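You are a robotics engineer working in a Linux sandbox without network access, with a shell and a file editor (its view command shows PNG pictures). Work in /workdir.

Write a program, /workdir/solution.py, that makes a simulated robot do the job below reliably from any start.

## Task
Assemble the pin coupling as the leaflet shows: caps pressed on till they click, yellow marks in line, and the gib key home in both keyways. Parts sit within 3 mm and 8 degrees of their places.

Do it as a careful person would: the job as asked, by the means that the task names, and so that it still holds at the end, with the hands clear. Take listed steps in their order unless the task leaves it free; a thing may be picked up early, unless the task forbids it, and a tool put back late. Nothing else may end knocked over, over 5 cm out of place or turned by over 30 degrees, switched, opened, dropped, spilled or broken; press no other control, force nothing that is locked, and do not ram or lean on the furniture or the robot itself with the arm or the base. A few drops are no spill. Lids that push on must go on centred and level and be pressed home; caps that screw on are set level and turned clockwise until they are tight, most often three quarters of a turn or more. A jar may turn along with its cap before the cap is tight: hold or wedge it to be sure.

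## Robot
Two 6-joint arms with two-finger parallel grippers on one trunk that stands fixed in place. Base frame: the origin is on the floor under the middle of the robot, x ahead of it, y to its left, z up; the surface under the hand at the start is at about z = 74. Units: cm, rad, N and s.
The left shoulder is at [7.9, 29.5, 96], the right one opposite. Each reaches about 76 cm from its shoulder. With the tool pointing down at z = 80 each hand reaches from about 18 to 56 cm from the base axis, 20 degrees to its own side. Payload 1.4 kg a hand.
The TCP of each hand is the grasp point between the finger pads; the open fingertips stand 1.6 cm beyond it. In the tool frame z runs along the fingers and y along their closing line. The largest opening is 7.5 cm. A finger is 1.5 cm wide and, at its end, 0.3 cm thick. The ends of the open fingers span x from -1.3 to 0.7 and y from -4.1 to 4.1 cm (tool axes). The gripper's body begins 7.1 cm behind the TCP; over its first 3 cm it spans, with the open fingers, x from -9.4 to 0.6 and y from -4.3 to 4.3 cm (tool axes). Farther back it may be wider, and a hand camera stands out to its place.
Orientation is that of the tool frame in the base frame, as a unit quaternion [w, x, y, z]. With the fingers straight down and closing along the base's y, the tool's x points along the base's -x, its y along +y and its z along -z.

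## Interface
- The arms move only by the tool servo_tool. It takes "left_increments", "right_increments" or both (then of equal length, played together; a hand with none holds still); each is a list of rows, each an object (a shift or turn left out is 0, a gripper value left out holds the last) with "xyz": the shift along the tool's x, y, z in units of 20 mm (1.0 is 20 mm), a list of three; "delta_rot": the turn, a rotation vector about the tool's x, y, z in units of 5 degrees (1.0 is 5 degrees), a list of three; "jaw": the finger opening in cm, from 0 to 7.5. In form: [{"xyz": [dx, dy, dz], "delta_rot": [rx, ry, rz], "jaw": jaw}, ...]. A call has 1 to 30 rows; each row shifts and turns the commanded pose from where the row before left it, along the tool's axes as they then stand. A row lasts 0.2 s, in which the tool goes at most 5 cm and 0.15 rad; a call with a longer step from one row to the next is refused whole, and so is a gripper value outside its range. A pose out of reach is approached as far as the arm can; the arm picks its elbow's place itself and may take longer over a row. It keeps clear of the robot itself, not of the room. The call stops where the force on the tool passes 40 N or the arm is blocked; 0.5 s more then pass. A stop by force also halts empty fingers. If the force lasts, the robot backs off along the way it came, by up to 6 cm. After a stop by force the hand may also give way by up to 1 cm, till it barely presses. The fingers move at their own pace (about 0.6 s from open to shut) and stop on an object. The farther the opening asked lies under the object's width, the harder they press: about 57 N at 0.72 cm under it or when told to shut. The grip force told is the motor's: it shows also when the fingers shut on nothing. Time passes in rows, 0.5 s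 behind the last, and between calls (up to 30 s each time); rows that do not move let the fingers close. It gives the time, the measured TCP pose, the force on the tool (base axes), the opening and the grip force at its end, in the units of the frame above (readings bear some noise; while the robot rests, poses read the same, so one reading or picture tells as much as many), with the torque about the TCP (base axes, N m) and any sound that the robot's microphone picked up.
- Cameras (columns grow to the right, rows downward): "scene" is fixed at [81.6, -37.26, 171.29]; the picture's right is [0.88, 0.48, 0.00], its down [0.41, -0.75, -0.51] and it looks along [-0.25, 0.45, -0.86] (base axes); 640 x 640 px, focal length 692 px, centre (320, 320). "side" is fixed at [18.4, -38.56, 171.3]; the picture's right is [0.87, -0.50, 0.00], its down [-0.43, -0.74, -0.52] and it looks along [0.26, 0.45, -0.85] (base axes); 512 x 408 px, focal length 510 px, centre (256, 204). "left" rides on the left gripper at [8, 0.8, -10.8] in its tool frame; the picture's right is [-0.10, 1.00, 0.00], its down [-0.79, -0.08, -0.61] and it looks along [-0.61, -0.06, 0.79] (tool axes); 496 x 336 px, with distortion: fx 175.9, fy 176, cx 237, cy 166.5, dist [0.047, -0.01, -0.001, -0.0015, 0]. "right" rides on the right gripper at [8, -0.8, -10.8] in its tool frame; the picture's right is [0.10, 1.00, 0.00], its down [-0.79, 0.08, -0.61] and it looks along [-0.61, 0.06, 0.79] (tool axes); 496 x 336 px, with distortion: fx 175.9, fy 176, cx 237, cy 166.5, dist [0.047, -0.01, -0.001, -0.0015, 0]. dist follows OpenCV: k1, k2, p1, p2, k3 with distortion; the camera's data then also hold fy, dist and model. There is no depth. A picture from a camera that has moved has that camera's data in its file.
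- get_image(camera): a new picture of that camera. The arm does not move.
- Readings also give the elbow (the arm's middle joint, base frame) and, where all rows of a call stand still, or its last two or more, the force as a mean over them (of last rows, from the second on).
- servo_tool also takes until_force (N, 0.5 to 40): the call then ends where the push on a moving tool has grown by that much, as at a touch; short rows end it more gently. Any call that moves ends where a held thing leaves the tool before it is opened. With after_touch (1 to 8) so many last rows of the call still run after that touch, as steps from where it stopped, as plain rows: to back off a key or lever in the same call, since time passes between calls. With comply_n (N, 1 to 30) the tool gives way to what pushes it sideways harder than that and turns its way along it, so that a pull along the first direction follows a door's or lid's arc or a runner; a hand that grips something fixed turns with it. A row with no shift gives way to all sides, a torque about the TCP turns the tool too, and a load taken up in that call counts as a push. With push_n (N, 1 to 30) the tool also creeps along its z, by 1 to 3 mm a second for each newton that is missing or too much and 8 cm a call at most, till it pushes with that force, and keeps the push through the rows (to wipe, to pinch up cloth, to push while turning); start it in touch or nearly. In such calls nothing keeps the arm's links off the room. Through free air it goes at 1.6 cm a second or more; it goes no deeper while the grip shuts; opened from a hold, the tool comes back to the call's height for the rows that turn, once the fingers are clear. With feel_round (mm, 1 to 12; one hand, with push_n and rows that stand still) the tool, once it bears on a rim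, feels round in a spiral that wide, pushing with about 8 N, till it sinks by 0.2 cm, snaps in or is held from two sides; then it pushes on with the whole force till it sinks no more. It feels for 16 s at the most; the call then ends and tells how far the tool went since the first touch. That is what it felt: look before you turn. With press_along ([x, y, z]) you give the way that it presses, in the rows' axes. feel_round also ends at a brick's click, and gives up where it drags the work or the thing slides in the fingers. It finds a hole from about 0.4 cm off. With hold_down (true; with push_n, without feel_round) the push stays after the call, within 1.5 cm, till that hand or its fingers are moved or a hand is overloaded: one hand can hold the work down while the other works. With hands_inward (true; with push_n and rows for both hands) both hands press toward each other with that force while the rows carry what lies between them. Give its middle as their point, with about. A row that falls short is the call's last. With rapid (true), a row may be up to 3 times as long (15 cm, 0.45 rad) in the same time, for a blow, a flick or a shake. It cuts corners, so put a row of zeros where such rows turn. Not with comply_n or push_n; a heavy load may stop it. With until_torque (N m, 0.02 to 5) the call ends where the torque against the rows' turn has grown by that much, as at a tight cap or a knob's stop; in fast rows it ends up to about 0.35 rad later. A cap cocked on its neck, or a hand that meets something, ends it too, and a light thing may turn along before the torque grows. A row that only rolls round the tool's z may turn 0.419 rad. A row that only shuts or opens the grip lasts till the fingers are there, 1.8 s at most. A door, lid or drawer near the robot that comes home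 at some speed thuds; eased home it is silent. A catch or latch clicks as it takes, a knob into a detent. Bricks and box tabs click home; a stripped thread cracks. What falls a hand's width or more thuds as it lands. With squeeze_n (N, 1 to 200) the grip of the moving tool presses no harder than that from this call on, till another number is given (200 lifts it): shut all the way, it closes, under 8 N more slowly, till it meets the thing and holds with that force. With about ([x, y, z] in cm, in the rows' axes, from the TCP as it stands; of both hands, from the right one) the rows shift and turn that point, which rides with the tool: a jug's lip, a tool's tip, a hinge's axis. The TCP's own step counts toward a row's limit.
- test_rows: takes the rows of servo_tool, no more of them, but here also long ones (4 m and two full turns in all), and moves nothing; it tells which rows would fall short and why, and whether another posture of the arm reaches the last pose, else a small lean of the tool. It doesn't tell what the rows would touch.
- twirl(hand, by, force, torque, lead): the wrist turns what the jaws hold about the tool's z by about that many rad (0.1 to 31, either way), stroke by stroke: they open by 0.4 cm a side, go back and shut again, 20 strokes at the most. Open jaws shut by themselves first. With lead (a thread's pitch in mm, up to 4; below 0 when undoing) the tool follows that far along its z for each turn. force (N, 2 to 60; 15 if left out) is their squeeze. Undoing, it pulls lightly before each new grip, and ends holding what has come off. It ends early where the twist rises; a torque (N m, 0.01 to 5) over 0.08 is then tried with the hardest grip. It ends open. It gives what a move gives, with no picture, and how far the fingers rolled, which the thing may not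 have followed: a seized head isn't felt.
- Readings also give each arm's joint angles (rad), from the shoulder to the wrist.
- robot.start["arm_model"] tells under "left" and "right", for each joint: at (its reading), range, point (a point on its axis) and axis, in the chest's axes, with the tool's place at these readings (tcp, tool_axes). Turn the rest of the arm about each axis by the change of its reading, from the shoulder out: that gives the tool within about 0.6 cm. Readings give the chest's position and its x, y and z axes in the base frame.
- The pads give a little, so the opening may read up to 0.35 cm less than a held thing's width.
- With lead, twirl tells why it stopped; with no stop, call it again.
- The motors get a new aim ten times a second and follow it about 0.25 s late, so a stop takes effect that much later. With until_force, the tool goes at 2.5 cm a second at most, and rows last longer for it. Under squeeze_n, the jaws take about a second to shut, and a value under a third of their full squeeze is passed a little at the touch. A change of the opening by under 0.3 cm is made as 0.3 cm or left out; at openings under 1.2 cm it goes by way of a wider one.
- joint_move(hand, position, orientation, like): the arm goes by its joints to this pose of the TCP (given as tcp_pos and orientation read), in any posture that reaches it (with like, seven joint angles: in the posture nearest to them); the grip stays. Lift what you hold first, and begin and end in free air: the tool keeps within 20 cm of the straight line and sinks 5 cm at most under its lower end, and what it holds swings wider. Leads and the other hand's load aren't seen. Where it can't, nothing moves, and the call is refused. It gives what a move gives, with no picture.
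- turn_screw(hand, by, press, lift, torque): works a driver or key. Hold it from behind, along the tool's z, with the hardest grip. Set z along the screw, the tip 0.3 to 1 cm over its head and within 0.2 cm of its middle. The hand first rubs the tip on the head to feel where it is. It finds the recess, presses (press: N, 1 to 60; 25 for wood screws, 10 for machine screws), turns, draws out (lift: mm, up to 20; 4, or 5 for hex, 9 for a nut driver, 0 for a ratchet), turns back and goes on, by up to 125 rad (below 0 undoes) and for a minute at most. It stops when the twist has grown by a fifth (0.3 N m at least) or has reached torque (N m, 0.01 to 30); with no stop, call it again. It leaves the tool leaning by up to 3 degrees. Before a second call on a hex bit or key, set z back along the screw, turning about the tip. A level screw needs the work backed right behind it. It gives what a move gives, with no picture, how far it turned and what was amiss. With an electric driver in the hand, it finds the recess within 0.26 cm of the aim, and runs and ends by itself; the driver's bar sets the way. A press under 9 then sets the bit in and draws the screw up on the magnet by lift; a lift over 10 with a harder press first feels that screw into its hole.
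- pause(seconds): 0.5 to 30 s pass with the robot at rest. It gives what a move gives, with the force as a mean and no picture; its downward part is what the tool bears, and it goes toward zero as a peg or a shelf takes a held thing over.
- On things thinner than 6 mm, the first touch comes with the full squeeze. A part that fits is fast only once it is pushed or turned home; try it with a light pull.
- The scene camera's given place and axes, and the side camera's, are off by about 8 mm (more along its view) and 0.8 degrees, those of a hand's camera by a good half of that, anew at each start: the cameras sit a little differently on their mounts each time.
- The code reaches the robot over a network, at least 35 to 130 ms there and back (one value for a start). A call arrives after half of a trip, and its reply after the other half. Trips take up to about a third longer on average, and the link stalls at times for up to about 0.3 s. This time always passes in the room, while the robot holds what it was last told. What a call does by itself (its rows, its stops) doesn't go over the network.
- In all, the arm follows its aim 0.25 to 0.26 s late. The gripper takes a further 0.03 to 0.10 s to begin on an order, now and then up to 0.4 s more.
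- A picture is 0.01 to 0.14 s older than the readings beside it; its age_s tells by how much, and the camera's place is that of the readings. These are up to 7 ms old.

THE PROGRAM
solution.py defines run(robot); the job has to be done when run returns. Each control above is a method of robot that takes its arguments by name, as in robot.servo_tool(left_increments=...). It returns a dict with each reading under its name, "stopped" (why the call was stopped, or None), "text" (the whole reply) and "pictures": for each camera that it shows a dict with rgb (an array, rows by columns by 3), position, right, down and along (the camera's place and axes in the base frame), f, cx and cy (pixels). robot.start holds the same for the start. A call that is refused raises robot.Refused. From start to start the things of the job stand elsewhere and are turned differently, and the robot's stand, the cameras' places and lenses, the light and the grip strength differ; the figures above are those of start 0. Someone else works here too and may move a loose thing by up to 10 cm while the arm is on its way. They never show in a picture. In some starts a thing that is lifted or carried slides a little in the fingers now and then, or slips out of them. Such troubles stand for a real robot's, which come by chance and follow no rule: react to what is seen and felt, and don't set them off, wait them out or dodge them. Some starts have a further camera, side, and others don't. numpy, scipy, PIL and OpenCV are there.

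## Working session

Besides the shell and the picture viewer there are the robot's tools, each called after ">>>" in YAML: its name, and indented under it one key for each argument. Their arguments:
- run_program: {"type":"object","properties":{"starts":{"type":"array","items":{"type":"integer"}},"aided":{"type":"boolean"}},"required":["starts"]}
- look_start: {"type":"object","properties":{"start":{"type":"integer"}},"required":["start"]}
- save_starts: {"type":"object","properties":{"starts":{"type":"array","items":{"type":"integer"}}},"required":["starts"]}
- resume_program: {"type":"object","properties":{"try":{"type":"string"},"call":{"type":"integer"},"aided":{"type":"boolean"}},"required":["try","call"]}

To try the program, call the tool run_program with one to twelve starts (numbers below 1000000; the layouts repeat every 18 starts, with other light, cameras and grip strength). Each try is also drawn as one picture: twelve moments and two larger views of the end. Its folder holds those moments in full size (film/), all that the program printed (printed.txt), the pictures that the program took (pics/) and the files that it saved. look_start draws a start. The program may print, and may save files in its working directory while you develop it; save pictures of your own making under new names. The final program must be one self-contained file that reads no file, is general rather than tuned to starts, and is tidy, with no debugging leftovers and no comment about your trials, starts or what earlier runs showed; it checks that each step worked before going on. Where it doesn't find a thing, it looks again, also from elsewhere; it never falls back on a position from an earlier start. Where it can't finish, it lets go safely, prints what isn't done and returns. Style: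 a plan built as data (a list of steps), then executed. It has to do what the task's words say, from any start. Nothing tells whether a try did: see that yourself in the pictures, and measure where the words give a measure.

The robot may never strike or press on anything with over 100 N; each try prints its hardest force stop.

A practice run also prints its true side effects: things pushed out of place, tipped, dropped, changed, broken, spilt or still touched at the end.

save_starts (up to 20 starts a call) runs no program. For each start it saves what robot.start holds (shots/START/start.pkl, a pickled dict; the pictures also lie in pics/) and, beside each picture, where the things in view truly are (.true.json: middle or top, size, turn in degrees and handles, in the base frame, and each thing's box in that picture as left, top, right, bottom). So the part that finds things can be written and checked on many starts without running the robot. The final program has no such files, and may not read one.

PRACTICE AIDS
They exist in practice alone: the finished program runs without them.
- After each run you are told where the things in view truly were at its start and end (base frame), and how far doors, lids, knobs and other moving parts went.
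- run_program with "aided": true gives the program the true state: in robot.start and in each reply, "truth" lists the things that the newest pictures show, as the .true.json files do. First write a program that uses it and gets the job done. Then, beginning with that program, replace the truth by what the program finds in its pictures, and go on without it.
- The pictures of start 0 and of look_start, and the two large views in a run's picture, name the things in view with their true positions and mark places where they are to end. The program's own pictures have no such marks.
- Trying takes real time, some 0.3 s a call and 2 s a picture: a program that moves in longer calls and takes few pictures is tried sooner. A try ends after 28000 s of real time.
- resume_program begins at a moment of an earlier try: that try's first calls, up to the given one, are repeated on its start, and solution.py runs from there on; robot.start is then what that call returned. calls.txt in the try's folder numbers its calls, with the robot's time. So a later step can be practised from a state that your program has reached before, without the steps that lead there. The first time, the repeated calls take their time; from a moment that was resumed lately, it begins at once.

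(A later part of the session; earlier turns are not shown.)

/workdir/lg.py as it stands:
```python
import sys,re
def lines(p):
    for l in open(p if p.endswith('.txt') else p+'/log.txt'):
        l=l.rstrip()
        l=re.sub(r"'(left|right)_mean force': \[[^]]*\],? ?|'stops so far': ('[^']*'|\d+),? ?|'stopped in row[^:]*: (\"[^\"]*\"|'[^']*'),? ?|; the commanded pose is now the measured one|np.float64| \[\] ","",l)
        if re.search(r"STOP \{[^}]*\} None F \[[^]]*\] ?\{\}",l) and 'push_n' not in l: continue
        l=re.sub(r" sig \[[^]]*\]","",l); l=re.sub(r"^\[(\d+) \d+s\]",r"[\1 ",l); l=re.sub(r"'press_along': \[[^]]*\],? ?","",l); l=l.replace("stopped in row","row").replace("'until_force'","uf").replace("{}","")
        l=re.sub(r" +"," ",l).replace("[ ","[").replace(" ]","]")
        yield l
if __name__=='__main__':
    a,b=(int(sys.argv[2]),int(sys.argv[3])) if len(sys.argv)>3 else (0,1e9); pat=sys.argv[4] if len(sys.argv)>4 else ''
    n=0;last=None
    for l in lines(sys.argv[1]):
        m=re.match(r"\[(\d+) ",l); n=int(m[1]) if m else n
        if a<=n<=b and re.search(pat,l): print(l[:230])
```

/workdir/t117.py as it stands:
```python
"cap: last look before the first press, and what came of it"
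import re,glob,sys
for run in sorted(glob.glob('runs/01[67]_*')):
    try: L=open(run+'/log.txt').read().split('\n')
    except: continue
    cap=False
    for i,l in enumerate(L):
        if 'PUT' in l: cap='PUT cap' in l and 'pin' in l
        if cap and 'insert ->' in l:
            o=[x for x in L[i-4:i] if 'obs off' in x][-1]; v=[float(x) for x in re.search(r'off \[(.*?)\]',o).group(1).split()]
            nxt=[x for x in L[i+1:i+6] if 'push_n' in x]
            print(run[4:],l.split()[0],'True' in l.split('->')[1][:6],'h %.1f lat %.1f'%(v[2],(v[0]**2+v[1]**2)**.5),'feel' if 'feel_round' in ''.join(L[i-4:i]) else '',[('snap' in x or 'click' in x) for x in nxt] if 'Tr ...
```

View /workdir/v/a.png

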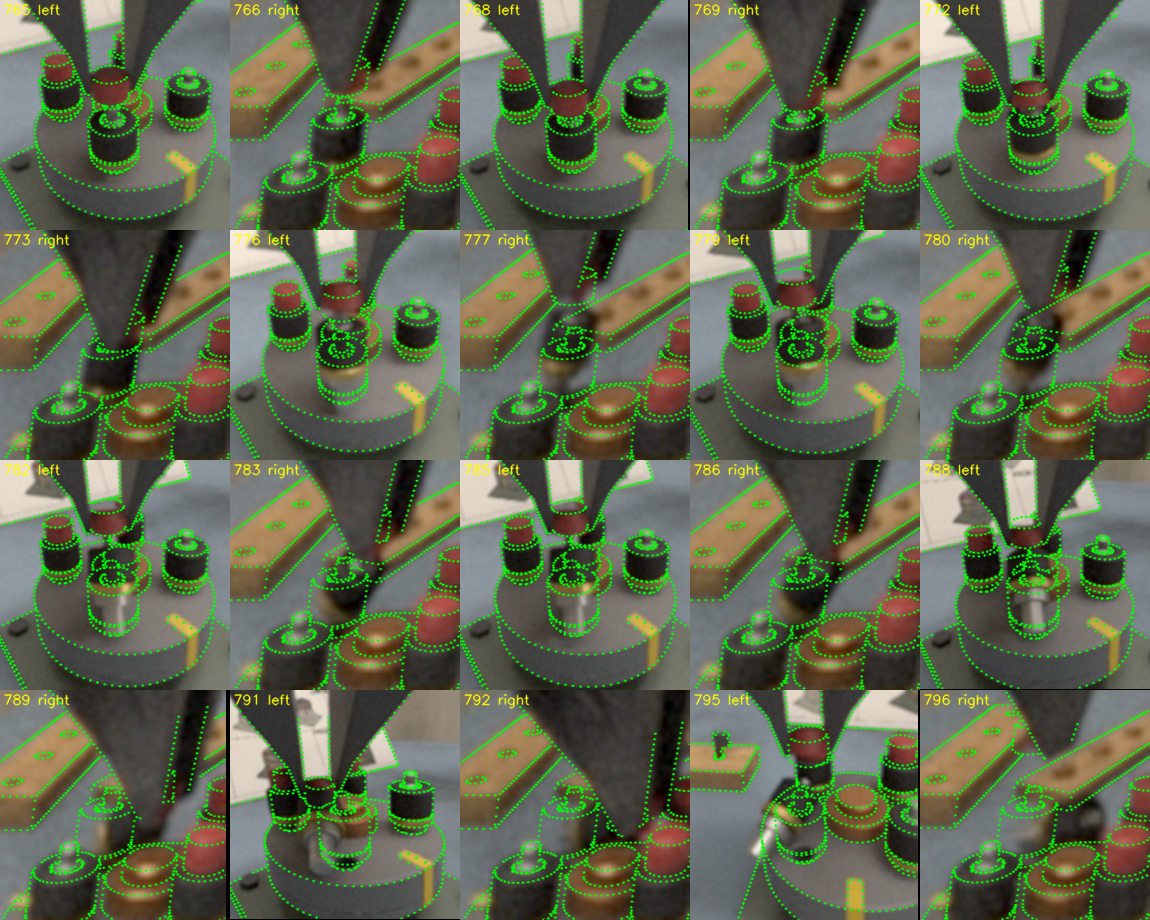

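```bash
cd /workdir; sed -i "s#runs/01\[67\]_\*#runs/'+sys.argv[1]+'_*#" t117.py; python3 t117.py 019 | awk '!($1=="/019_start138" && substr($2,2)+0>812)' > v/caps.txt;  grep " True h" v/caps.txt | sort -k5 -n | awk '{print substr($1,11) $2,$5,$7,$8,$9,$10}' | tr '\n' ';'; echo; echo; grep " False h" v/caps.txt | awk '{print substr($1,11) $2,$5,$7,$8}' | tr '\n' ';'; echo; L="python3 -W ignore lg.py"; for s in 136 143 141 137 142 147; do echo "== $s"; $L runs/019_start$s 0 2000 'TROUBLE|ERROR|AGAIN|passed its limit|thud' 2>&1 | cut -c1-70 | uniq | head -14 | tr '\n' ';'; echo; done
```

```text
137[699 -1.2 3.8 [True]  ;138[808 -0.7 2.3 [False]  ;140[628 -0.6 0.5 feel [False] ;147[542 -0.3 1.0 feel [False] ;143[664 -0.1 1.2 [False]  ;140[587 0.0 1.0 [True]  ;137[776 0.1 1.1 [True]  ;142[582 0.1 0.7 [True]  ;141[555 0.4 0.3 [True]  ;144[573 0.4 0.6 [True]  ;139[582 0.5 0.6 [True]  ;146[466 0.5 1.0 [True]  ;138[732 0.6 2.7 feel [True] ;139[545 0.6 0.4 [True]  ;140[507 0.6 1.0 [False]  ;140[522 0.6 1.3 [False]  ;140[556 0.6 0.2 [True]  ;143[736 0.6 0.7 [True]  ;147[606 0.6 0.7 [True]  ;136[657 0.7 0.3 [True]  ;136[824 0.7 0.8 [True]  ;141[511 0.8 3.9 [True]  ;143[783 0.9 1.7 [True]  ;138[682 1.0 0.1 [True]  ;139[464 1.1 4.5 [True]  ;142[548 1.1 0.6 [True]  ;147[576 1.1 0.6 [True]  ;136[619 1.2 1.5 [True]  ;146[508 1.2 0.8 feel [True] ;147[650 1.4 0.3 [True]  ;146[594 1.6 0.5 [True]  ;143[612 1.7 0.3 [True]  ;143[548 1.8 2.2 [True]  ;142[610 2.4 0.9 [True]  ;139[509 2.6 0.2 [True]  ;141[634 3.2 3.0 [True]  ;144[604 3.3 1.2 [True]  ;136[752 3.5 1.9 feel [False] ;136[698 3.7 4.3 [True]  ;143[646 3.9 1.2 [False]  ;138[769 4.1 0.4 [False]  ;141[667 4.1 0.4 [True]  ;142[512 4.1 1.0 [True]  ;137[738 4.2 1.5 [True]  ;146[536 4.2 0.0 [True]  ;143[686 4.3 6.5 [False]  ;144[537 4.3 0.9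 [True]  ;144[640 4.3 0.3 [True]  ;137[811 4.4 0.3 [True]  ;

136[603 4.5 1.2 ;136[732 6.8 5.9 ;136[785 7.4 7.6 feel;138[712 7.2 3.1 ;138[792 -5.7 25.0 feel;139[498 6.5 2.5 ;140[615 4.6 0.1 ;141[545 4.9 1.2 ;143[584 6.8 2.6 ;143[601 6.8 2.2 feel;143[726 4.7 0.2 ;143[770 6.1 3.7 ;146[494 7.2 1.8 ;146[567 5.6 0.6 ;146[581 4.8 2.5 feel;147[528 5.2 0.4 ;147[640 6.3 1.8 ;
== 136
[503 AGAIN buffer [-0.41 -0.02 6.98];[529 TROUBLE the buffer isn't where it was;[787 TROUBLE the cap doesn't go in;[874 TROUBLE the shaft isn't where it was;
== 143
[118 TROUBLE the fingers missed the pin;[432 TROUBLE the buffer isn't where it was;[692 TROUBLE the cap doesn't go in;
== 141
[576 STOP {'squeeze_n': 35} row 1 (right hand): the force on the tool ;[578 TROUBLE the fingers missed the cap;[598 STOP {'squeeze_n': 35} row 1 (right hand): the force on the tool ;[600 TROUBLE the fingers missed the cap;[878 TROUBLE the gib key doesn't go in;
== 137
[39 TROUBLE the centring piece left the fingers;[90 TROUBLE the centring piece left the fingers;[184 TROUBLE the pin left the fingers;[275 TROUBLE the pin isn't where it was;[923 TROUBLE the shaft isn't where it was;[944 TROUBLE the shaft isn't where it was;[1152 TROUBLE the gib key doesn't go in;[1257 TROUBLE the gib key doesn't go in;
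== 142
[471 TROUBLE the cap left the fingers;[628 TROUBLE the upper half left the fingers;
== 147
[711 TROUBLE the left hand can't reach that far;
```

```bash
cd /workdir && ls && wc -l p/*.py && ls runs | tail -30
```

```text
ana.py
build.py
cap.py
capi.py
dev
dimfit.py
e1.py
e10.py
e11.py
e12.py
e13.py
e14.py
e15.py
e16.py
e17.py
e18.py
e19.py
e2.py
e20.py
e21.py
e22.py
e23.py
e24.py
e25.py
e26.py
e27.py
e28.py
e29.py
e3.py
e30.py
e31.py
e32.py
e33.py
e34.py
e35.py
e36.py
e37.py
e4.py
e5.py
e6.py
e7.py
e8.py
e9.py
ed.py
lg.py
m1.py
off.py
p
p_011
p_014
p_015
p_016
p_017
p_019
pics
plot.py
rp.py
runs
shots
solution.py
src
stack.py
start0
t1.py
t10.py
t100.py
t101.py
t102.py
t103.py
t104.py
t105.py
t106.py
t107.py
t108.py
t109.py
t11.py
t110.py
t111.py
t112.py
t113.py
t114.py
t115.py
t116.py
t117.py
t118.py
t12.py
t13.py
t14.py
t15.py
t16.py
t17.py
t18.py
t19.py
t2.py
t20.py
t21.py
t22.py
t23.py
t24.py
t25.py
t26.py
t27.py
t28.py
t29.py
t3.py
t30.py
t31.py
t32.py
t33.py
t34.py
t35.py
t36.py
t37.py
t38.py
t39.py
t4.py
t40.py
t41.py
t42.py
t43.py
t44.py
t45.py
t46.py
t47.py
t48.py
t49.py
t5.py
t50.py
t51.py
t52.py
t53.py
t54.py
t55.py
t56.py
t57.py
t58.py
t59.py
t6.py
t60.py
t61.py
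t62.py
t63.py
t64.py
t65.py
t66.py
t67.py
t68.py
t69.py
t7.py
t70.py
t71.py
t71b.py
t72.py
t73.py
t74.py
t75.py
t76.py
t77.py
t8.py
t80.py
t81.py
t82.py
t83.py
t84.py
t85.py
t86.py
t87.py
t88.py
t89.py
t9.py
t90.py
t91.py
t92.py
t93.py
t94.py
t95.py
t96.py
t97.py
t98.py
t99.py
tools.py
tr.py
v
    20 p/00_head.py
   101 p/10_geo.py
    78 p/20_kin.py
   198 p/30_shape.py
   199 p/40_parts.py
   264 p/50_view.py
   242 p/60_belief.py
   168 p/70_scene.py
   471 p/72_search.py
   127 p/74_room.py
   248 p/76_grips.py
   150 p/80_motion.py
   187 p/84_lookout.py
   335 p/88_work.py
    55 p/90_plan.py
  2843 total
016_start115
016_start116
016_start118
016_start120
016_start123
017_start124
017_start125
017_start126
017_start127
017_start128
017_start129
017_start130
017_start131
017_start132
017_start133
017_start134
017_start135
018_start129
019_start136
019_start137
019_start138
019_start139
019_start140
019_start141
019_start142
019_start143
019_start144
019_start145
019_start146
019_start147
```

```bash
cd /workdir && cat p/88_work.py
```

```text
# ---------------------------------------------------------------- taking parts and putting them in

LINED_UP = 0.1        # how far beside its seat a part may stand before it is pushed in
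HOME = 0.25           # and how far from its place when it is in
SLID_OFF = 0.22       # and from where a cap that hasn't clicked has slid off its pin
PRESS_FORCE = 12.0
TRIES = 16


def centred(hold, grip):
    """A part's pose in the tool frame once the pads have squared and centred it."""
    R = turn(np.cross(grip[:3, 2], unit(grip[:3, 2] * (Y if hold.endwise else 1 - Y)))) @ grip[:3, :3]
    if hold in KEY.holds:
        face = R[:, abs(R[1]).argmax()]
        R = turn(np.cross(face, np.sign(face[1]) * Y)) @ R
    return pose(carry(grip, hold.pinch) * (1, 0, 1) - R @ hold.pinch, R)


def offset(thing, seat):
    """Where a part's foot stands in a seat's frame."""
    return carry(inv(seat.T), thing.T[:3, 3])


def turn_in(thing, seat):
    return azimuth((inv(seat.T) @ thing.T)[:3, 0])


def has_caught(thing, seat):
    return is_upright(thing.T) and -0.8 < offset(thing, seat)[2] < seat.bite and norm(offset(thing, seat)[:2]) < 0.9


def is_aligned(thing, seat):
    return not thing.kind.keyed or abs(turn_in(thing, seat)) < rad(6)


class Worker:
    def __init__(self, robot):
        self.scene = Scene(robot)
        self.motion = Motion(robot, self.scene)
        self.lookout = Lookout(self.scene, self.motion)
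        self.attempt = None     # the hand at work and the pose that it is to go to

    # ---- taking

    def reach_for(self, thing, stance):
        """Brings the open fingers round a part, looking at it on the way."""
        hand, motion = stance.hand, self.motion

        def tool(height=0.0):
            return steadied(hand, shifted(stance.tool(thing.T), height * Z), Z)

        self.attempt = hand, tool()
        motion.travel(hand, hover_of(hand, tool(), stance.lift), tool(), max(stance.opening, stance.grip.hold.width + 2))
        self.lookout.confirm(hand, thing, 0.6 if is_upright(thing.T) else 0.25)
        motion.line(hand, hover_of(hand, tool(), stance.lift - 0.6), jaw=stance.opening)
        self.lookout.confirm(hand, thing)
        motion.lower(hand, tool(0.3), TOUCH_FORCE + 6, step=0.5)
        for share in (1.0, 0.8, 0.7, 0.7):
            self.scene.look(hand.name, thing)
            miss = (tool() - hand.T)[:3, 3]
            if norm(miss[:2]) < 0.2 and abs(miss[2]) < 0.12:
                break
            motion.line(hand, shifted(tool(), (share - 1) * miss), until_force=TOUCH_FORCE + 6)
        if not thing.depth and 0 < fingertips(tool()) - carry(thing.T, thing.kind.shape.corners)[:, 2].min() < 0.2:
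            motion.lower(hand, tool(-0.8), TOUCH_FORCE - 2, step=0.15)
        return norm((hand.T - tool())[:3, 3]) < 0.6

    def grasp(self, thing, stance):
        hand, hold, kind = stance.hand, stance.grip.hold, thing.kind
        if self.reach_for(thing, stance):
            hand.idle = hand.force
            self.motion.jaw(hand, 0, squeeze_n=kind.squeeze)
        if not -kind.give < hand.width - hold.width < 0.12:
            self.motion.jaw(hand, stance.opening)
            self.motion.rise(hand, 1.0, stance.lift)
            thing.checked = False
            if thing.depth:
                self.scene.lose(thing)
            raise Trouble(f"the fingers missed the {kind.name}")
        thing.rebase(stance.variant)
        slip = (0.08, 1.5) if is_upright(thing.T) else (0.15, 4.0)
        spin = 0.5 + deg(math.sqrt(thing.doubt(hand)[5, 5])) * (kind is not KEY)
        thing.reset(centred(hold, inv(hand.T) @ thing.T), spread_of(0.02, 0.02, 0.02, 0.3, 0.3, spin), hand)
        hand.held, hand.hold, thing.state = thing, hold, "held"
        hand.allow_slip(*slip, 0.05 + 0.05 * hold.width)

    # ---- putting in

    def observe(self, hand, seat, thing):
        """Looks at a part and its seat with the hand's own camera and, at a seat with a rim, with the other's."""
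        if hand.held:
            hand.allow_slip(0.015, 0.3)
        stack = [seat.parent] + self.scene.on(seat.parent) * (seat.parent.kind is PIN) if seat.parent else []
        return [self.scene.look(watcher.name, *stack, thing) for watcher in [hand] + [self.motion.other(hand)] * bool(seat.rims)]

    def line_up(self, hand, seat, tool, rim):
        """Comes down to just over a rim, looking after each step."""
        for height in [1.0] * bool(norm(offset(hand.held, seat)[:2]) > 0.4) + [0.55, 0.5, 0.45]:
            self.motion.line(hand, tool(rim + height), until_force=TOUCH_FORCE + 6)
            self.observe(hand, seat, hand.held)
            if height < 1 and norm(offset(hand.held, seat)[:2]) < LINED_UP:
                break

    def push(self, hand, seat, force, **options):
        self.motion.press(hand, force, seat.T[:3, 2], **options)
        hand.allow_slip(0.05, 1)
        self.observe(hand, seat, hand.held)

    def insert(self, hand, seat, tool, feel):
        """Lowers the held part into a seat, feeling round on a rim if asked to. Returns whether it has caught."""
        thing, last_rim = hand.held, min(seat.rims, default=0.0)
        for rim in seat.rims:
            self.line_up(hand, seat, tool, rim)
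        hand.idle = hand.force
        if seat.parent in self.scene.all(BASE, PIN, UPPER):
            self.scene.begun = [(thing.kind, seat)]
        for force in (TOUCH_FORCE, TOUCH_FORCE + 5):
            self.motion.lower(hand, tool(-1.0), force, up=seat.over(1)[:3, 3] - seat.T[:3, 3])
            hand.allow_slip(0.05, 1)
            self.observe(hand, seat, thing)
            height = (thing.T - seat.T)[2, 3]
            if height < max(seat.bite, HOME) or abs(height - last_rim) < 0.15:
                break
        if seat.rims and not has_caught(thing, seat) and (feel or height < last_rim - 0.15):
            self.push(hand, seat, PRESS_FORCE, feel_round=3)
        return has_caught(thing, seat) or not seat.rims

    def press_home(self, hand, seat):
        """Presses the held part on if it needs that. Returns whether it hasn't slid off instead."""
        for more in (0, 5) if seat.force or (seat.rims and offset(hand.held, seat)[2] > HOME / 2) else ():
            self.push(hand, seat, max(seat.force, PRESS_FORCE) + more)
            if self.motion.clicked if seat.clicks else offset(hand.held, seat)[2] < HOME / 2:
                break
            if seat.clicks and norm(offset(hand.held, seat)[:2]) > SLID_OFF:
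                return False
        return True

    def stance_at(self, hand, seat):
        """How a hand can have its part in a seat or, failing that, deep enough to let go of it."""
        grip, most = Grip(hand.hold, hand.held.local), seat.bite - 0.1 if seat.rims else 1.0
        for care, short in [(care, 0.0) for care in CARES] + [(CARES[-1], most / 2), (CARES[-1], most)]:
            stance = Planner(self.scene, hand.held, care).put(hand, grip, seat, short)
            if stance:
                return stance
        raise Trouble(f"no room to put the {hand.held.kind.name} in as it is held")

    def put(self, hand, seat):
        """Takes the held part to a seat and leaves it there."""
        thing, motion, pushes = hand.held, self.motion, 0

        def tool(height):
            return steadied(hand, seat.over(height) @ stance.variant @ inv(thing.local), thing.local[:3, 3])

        for _ in range(5):
            stance = self.stance_at(hand, seat)
            self.attempt = hand, tool(0)
            motion.travel(hand, hover_of(hand, tool(0), stance.lift), tool(0))
            if seat.rims:
                self.lookout.watch(hand, tool(min(seat.rims)), tool(0))
            self.observe(hand, seat, thing)
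            if norm(twist_of(inv(stance.grip.local) @ thing.local) * (1, 1, 1, 3, 3, 0)) > 0.5:
                continue
            if self.insert(hand, seat, tool, feel=pushes > 0):
                if not TILTS[0] - rad(4) < tilt_of(hand.T) < STEEPEST or self.press_home(hand, seat):
                    return self.let_go(hand, seat, stance)
            height, pushes = offset(thing, seat)[2], pushes + 1
            motion.rise(hand, seat.depth + 0.4 - height, max(stance.lift - height, 1.0))
            hand.allow_slip(0.05, 1, 0.1)
            if pushes == 2:
                self.scene.shunned.append(self.attempt)
            elif pushes > 2:
                break
        raise Trouble(f"the {thing.kind.name} doesn't go in")

    def let_go(self, hand, seat, stance):
        """Opens the fingers, lifts them clear and looks whether the part has stayed."""
        thing, place = hand.held, seat.turned(turn_in(hand.held, seat))
        if not seat.rims:
            place.local = shifted(place.local, (thing.T - place.T)[:3, 3] * (1, 1, 0))
        if seat.lean:
            self.motion.line(hand, place.leant(0.85).over(0.15) @ inv(thing.local), partly=True, until_force=TOUCH_FORCE + 6)
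        hand.held, thing.state = None, "loose"
        self.settle(thing, place.leant())
        if seat.parent in self.scene.all(*RACKS):
            seat.parent.loosen(level_spread(seat.parent.T, 0.1, 0.5, 0, 0))
        if seat.parent in self.scene.all(PIN):
            seat.parent.loosen(spread_of(0.01, 0.01, 0, PIN.wobble, PIN.wobble, 0))
        self.motion.jaw(hand, stance.opening)
        self.motion.rise(hand, 1.0, stance.lift)
        thing.checked = place.T[2, 2] > 0.99
        if thing.checked and not self.has_stayed(hand, thing, place):
            self.scene.lose(thing)
            raise Trouble(f"the {thing.kind.name} hasn't stayed in its place")
        if thing.checked and thing.kind is SHAFT:
            self.lookout.find_keyway(thing)

    def settle(self, thing, place):
        """Takes a part to be at rest in a place."""
        room = deg(place.lean) / 6
        spread = level_spread(place.T, 0.03 * (1 + room) if place.rims else 0.5, 2 + room, thing.kind.wobble + room, 0.12)
        thing.reset(place.local, spread, place.parent)
        thing.depth = place.depth

    def has_stayed(self, hand, thing, place):
        """Whether a part shows in its place from two sides."""
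        own, *others = views = self.observe(hand, place, thing)
        merit = self.judge(views, thing, place)
        if merit > CLEAR_MERIT and all(Search(self.scene, [view], thing).worth()[0] > GOOD_MERIT for view in others):
            return True
        for viewer in islice(self.lookout.circle(thing, thing.middle, azimuth(thing.middle - own.eye)), 2):
            merit = self.judge([self.scene.look(viewer.name, thing)], thing, place)
            if merit > CLEAR_MERIT:
                break
        return merit > DOUBTFUL_MERIT

    def judge(self, views, thing, place):
        """How well some pictures bear out a part in its place, or else leaning, higher up or turned; it is taken to be there."""
        search = Search(self.scene, views, thing)
        merit = search.worth()[0]
        others = place.leanings() + (place.heights() if merit < SURE_MERIT else [])
        others += [place.turned(quarter * math.pi / 2) for quarter in (1, 2, 3) if thing.kind.mark]
        rival, other = search.best_of(thing.kind, others)
        if rival > max(merit + 0.15, CLEAR_MERIT):
            self.settle(thing, other)
            return rival
        return merit

    def set_down(self, hand):
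        """Stands or lays the held part where there is room for it."""
        planner, grip = Planner(self.scene, hand.held), Grip(hand.hold, hand.held.local)
        on_table = [place for place in planner.stands(anyhow=True) if not place.rims]
        for places, short in ((planner.stands(), 0.0), (planner.beds(), 0.0), (on_table + planner.beds(), 1.0)):
            for place in places:
                stance = planner.put(hand, grip, place, short)
                if stance and self.scene.failures(hand, stance.tool(place.T)) < 0.5:
                    return self.put(hand, place)
        raise GiveUp(f"no place for the {hand.held.kind.name}")

    # ---- whole steps

    def choose(self, kind, seat):
        """A loose part of a kind and its route to a seat. One that lies goes first, while there is most room."""
        scene = self.scene
        self.lookout.check(kind)

        def rank(choice):
            care, thing = choice
            return scene.doubts(thing), care == CARES[-1], is_upright(thing.T), -care, norm(thing.middle - seat.T[:3, 3])

        for care, thing in sorted(product(CARES, [thing for thing in scene.all(kind) if thing.state == "loose"]), key=rank):
            if not thing.turn_known and is_upright(thing.T):
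                self.lookout.find_keyway(thing)
            route = Planner(self.scene, thing, care).route(seat)
            if route.pick:
                return thing, route
        return None, None

    def bring(self, thing, route):
        stance = route.pick
        self.grasp(thing, stance)
        self.motion.rise(stance.hand, thing.depth + 0.4, thing.depth + 2, thing.T[:3, 2] if thing.depth else Z)
        self.scene.look(stance.hand.name, thing)
        self.put(stance.hand, route.seat)

    def press_again(self, thing, seat):
        """Grips a part that has caught in its seat anew, with the soft wrist right over it, and presses it on."""
        planner = Planner(self.scene, thing, 0.5)
        picks = sorted(planner.picks(thing.T, thing.depth), key=lambda pick: pick.cost + 5 * overhang(pick.tool(thing.T)))
        stance = next((pick for pick in picks if planner.put(pick.hand, pick.grip, seat)), None)
        if not stance:
            raise Trouble(f"no room to press the {thing.kind.name} on")
        self.grasp(thing, stance)
        self.scene.shunned.append(self.attempt)
        if self.press_home(stance.hand, replace(seat, force=max(seat.force, PRESS_FORCE))):
            return self.let_go(stance.hand, seat, replace(stance, lift=max(stance.lift, seat.depth + 1.2)))
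        self.motion.rise(stance.hand, seat.depth + 0.4, seat.depth + 2)
        self.put(stance.hand, seat)

    def free_hands(self):
        for hand in self.scene.hands.values():
            if hand.held:
                self.set_down(hand)

    def fit_part(self, kind, seat):
        """Brings a part of a kind home in a seat and returns it."""
        self.motion.clicked, presses, swings = False, 0, [0.0, 0.5, -0.5]
        self.scene.shunned, self.scene.begun, self.scene.empty = [], [], []
        for _ in range(TRIES):
            try:
                self.attempt = None
                self.free_hands()
                self.lookout.seek_lost()
                thing = next((thing for thing in self.scene.all(kind) if has_caught(thing, seat)), None)
                if thing and not thing.turn_known:
                    self.lookout.find_keyway(thing)
                if thing and is_aligned(thing, seat):
                    if norm(offset(thing, seat)) < HOME and (not seat.clicks or self.motion.clicked or presses > 3):
                        thing.state = "seated"
                        thing.attach(seat.parent)
                        return thing
                    presses += 1
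                    self.press_again(thing, seat)
                    continue
                thing, route = self.choose(kind, seat)
                if thing and (self.scene.doubts(thing) + len(swings) < 5 or not swings):
                    self.bring(thing, route)
                elif swings:
                    self.lookout.survey(swings.pop(0))
                else:
                    raise GiveUp(f"no {kind.name} can be found or reached")
            except GiveUp:
                raise
            except Exception as trouble:
                print(trouble)
                self.scene.shunned += [self.attempt] * bool(self.attempt)
        raise GiveUp(f"the {kind.name} could not be put in")

    def stand_down(self):
        """Lets go of what is held, over the table if there is no better place, and draws both hands back."""
        for action in (self.free_hands, self.free_hands, self.lay_down, self.motion.park_both):
            try:
                action()
            except (Trouble, GiveUp) as trouble:
                print(trouble)

    def lay_down(self):
        for hand in self.scene.hands.values():
            if hand.held:
                self.motion.lower(hand, shifted(hand.T, (TABLE - fingertips(hand.T)) * Z), TOUCH_FORCE, step=0.5)
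                self.scene.forget(hand.held)
                hand.held = None
                self.motion.jaw(hand, hand.width + 1.5)
                self.motion.rise(hand, 4.0, 6.0)
```

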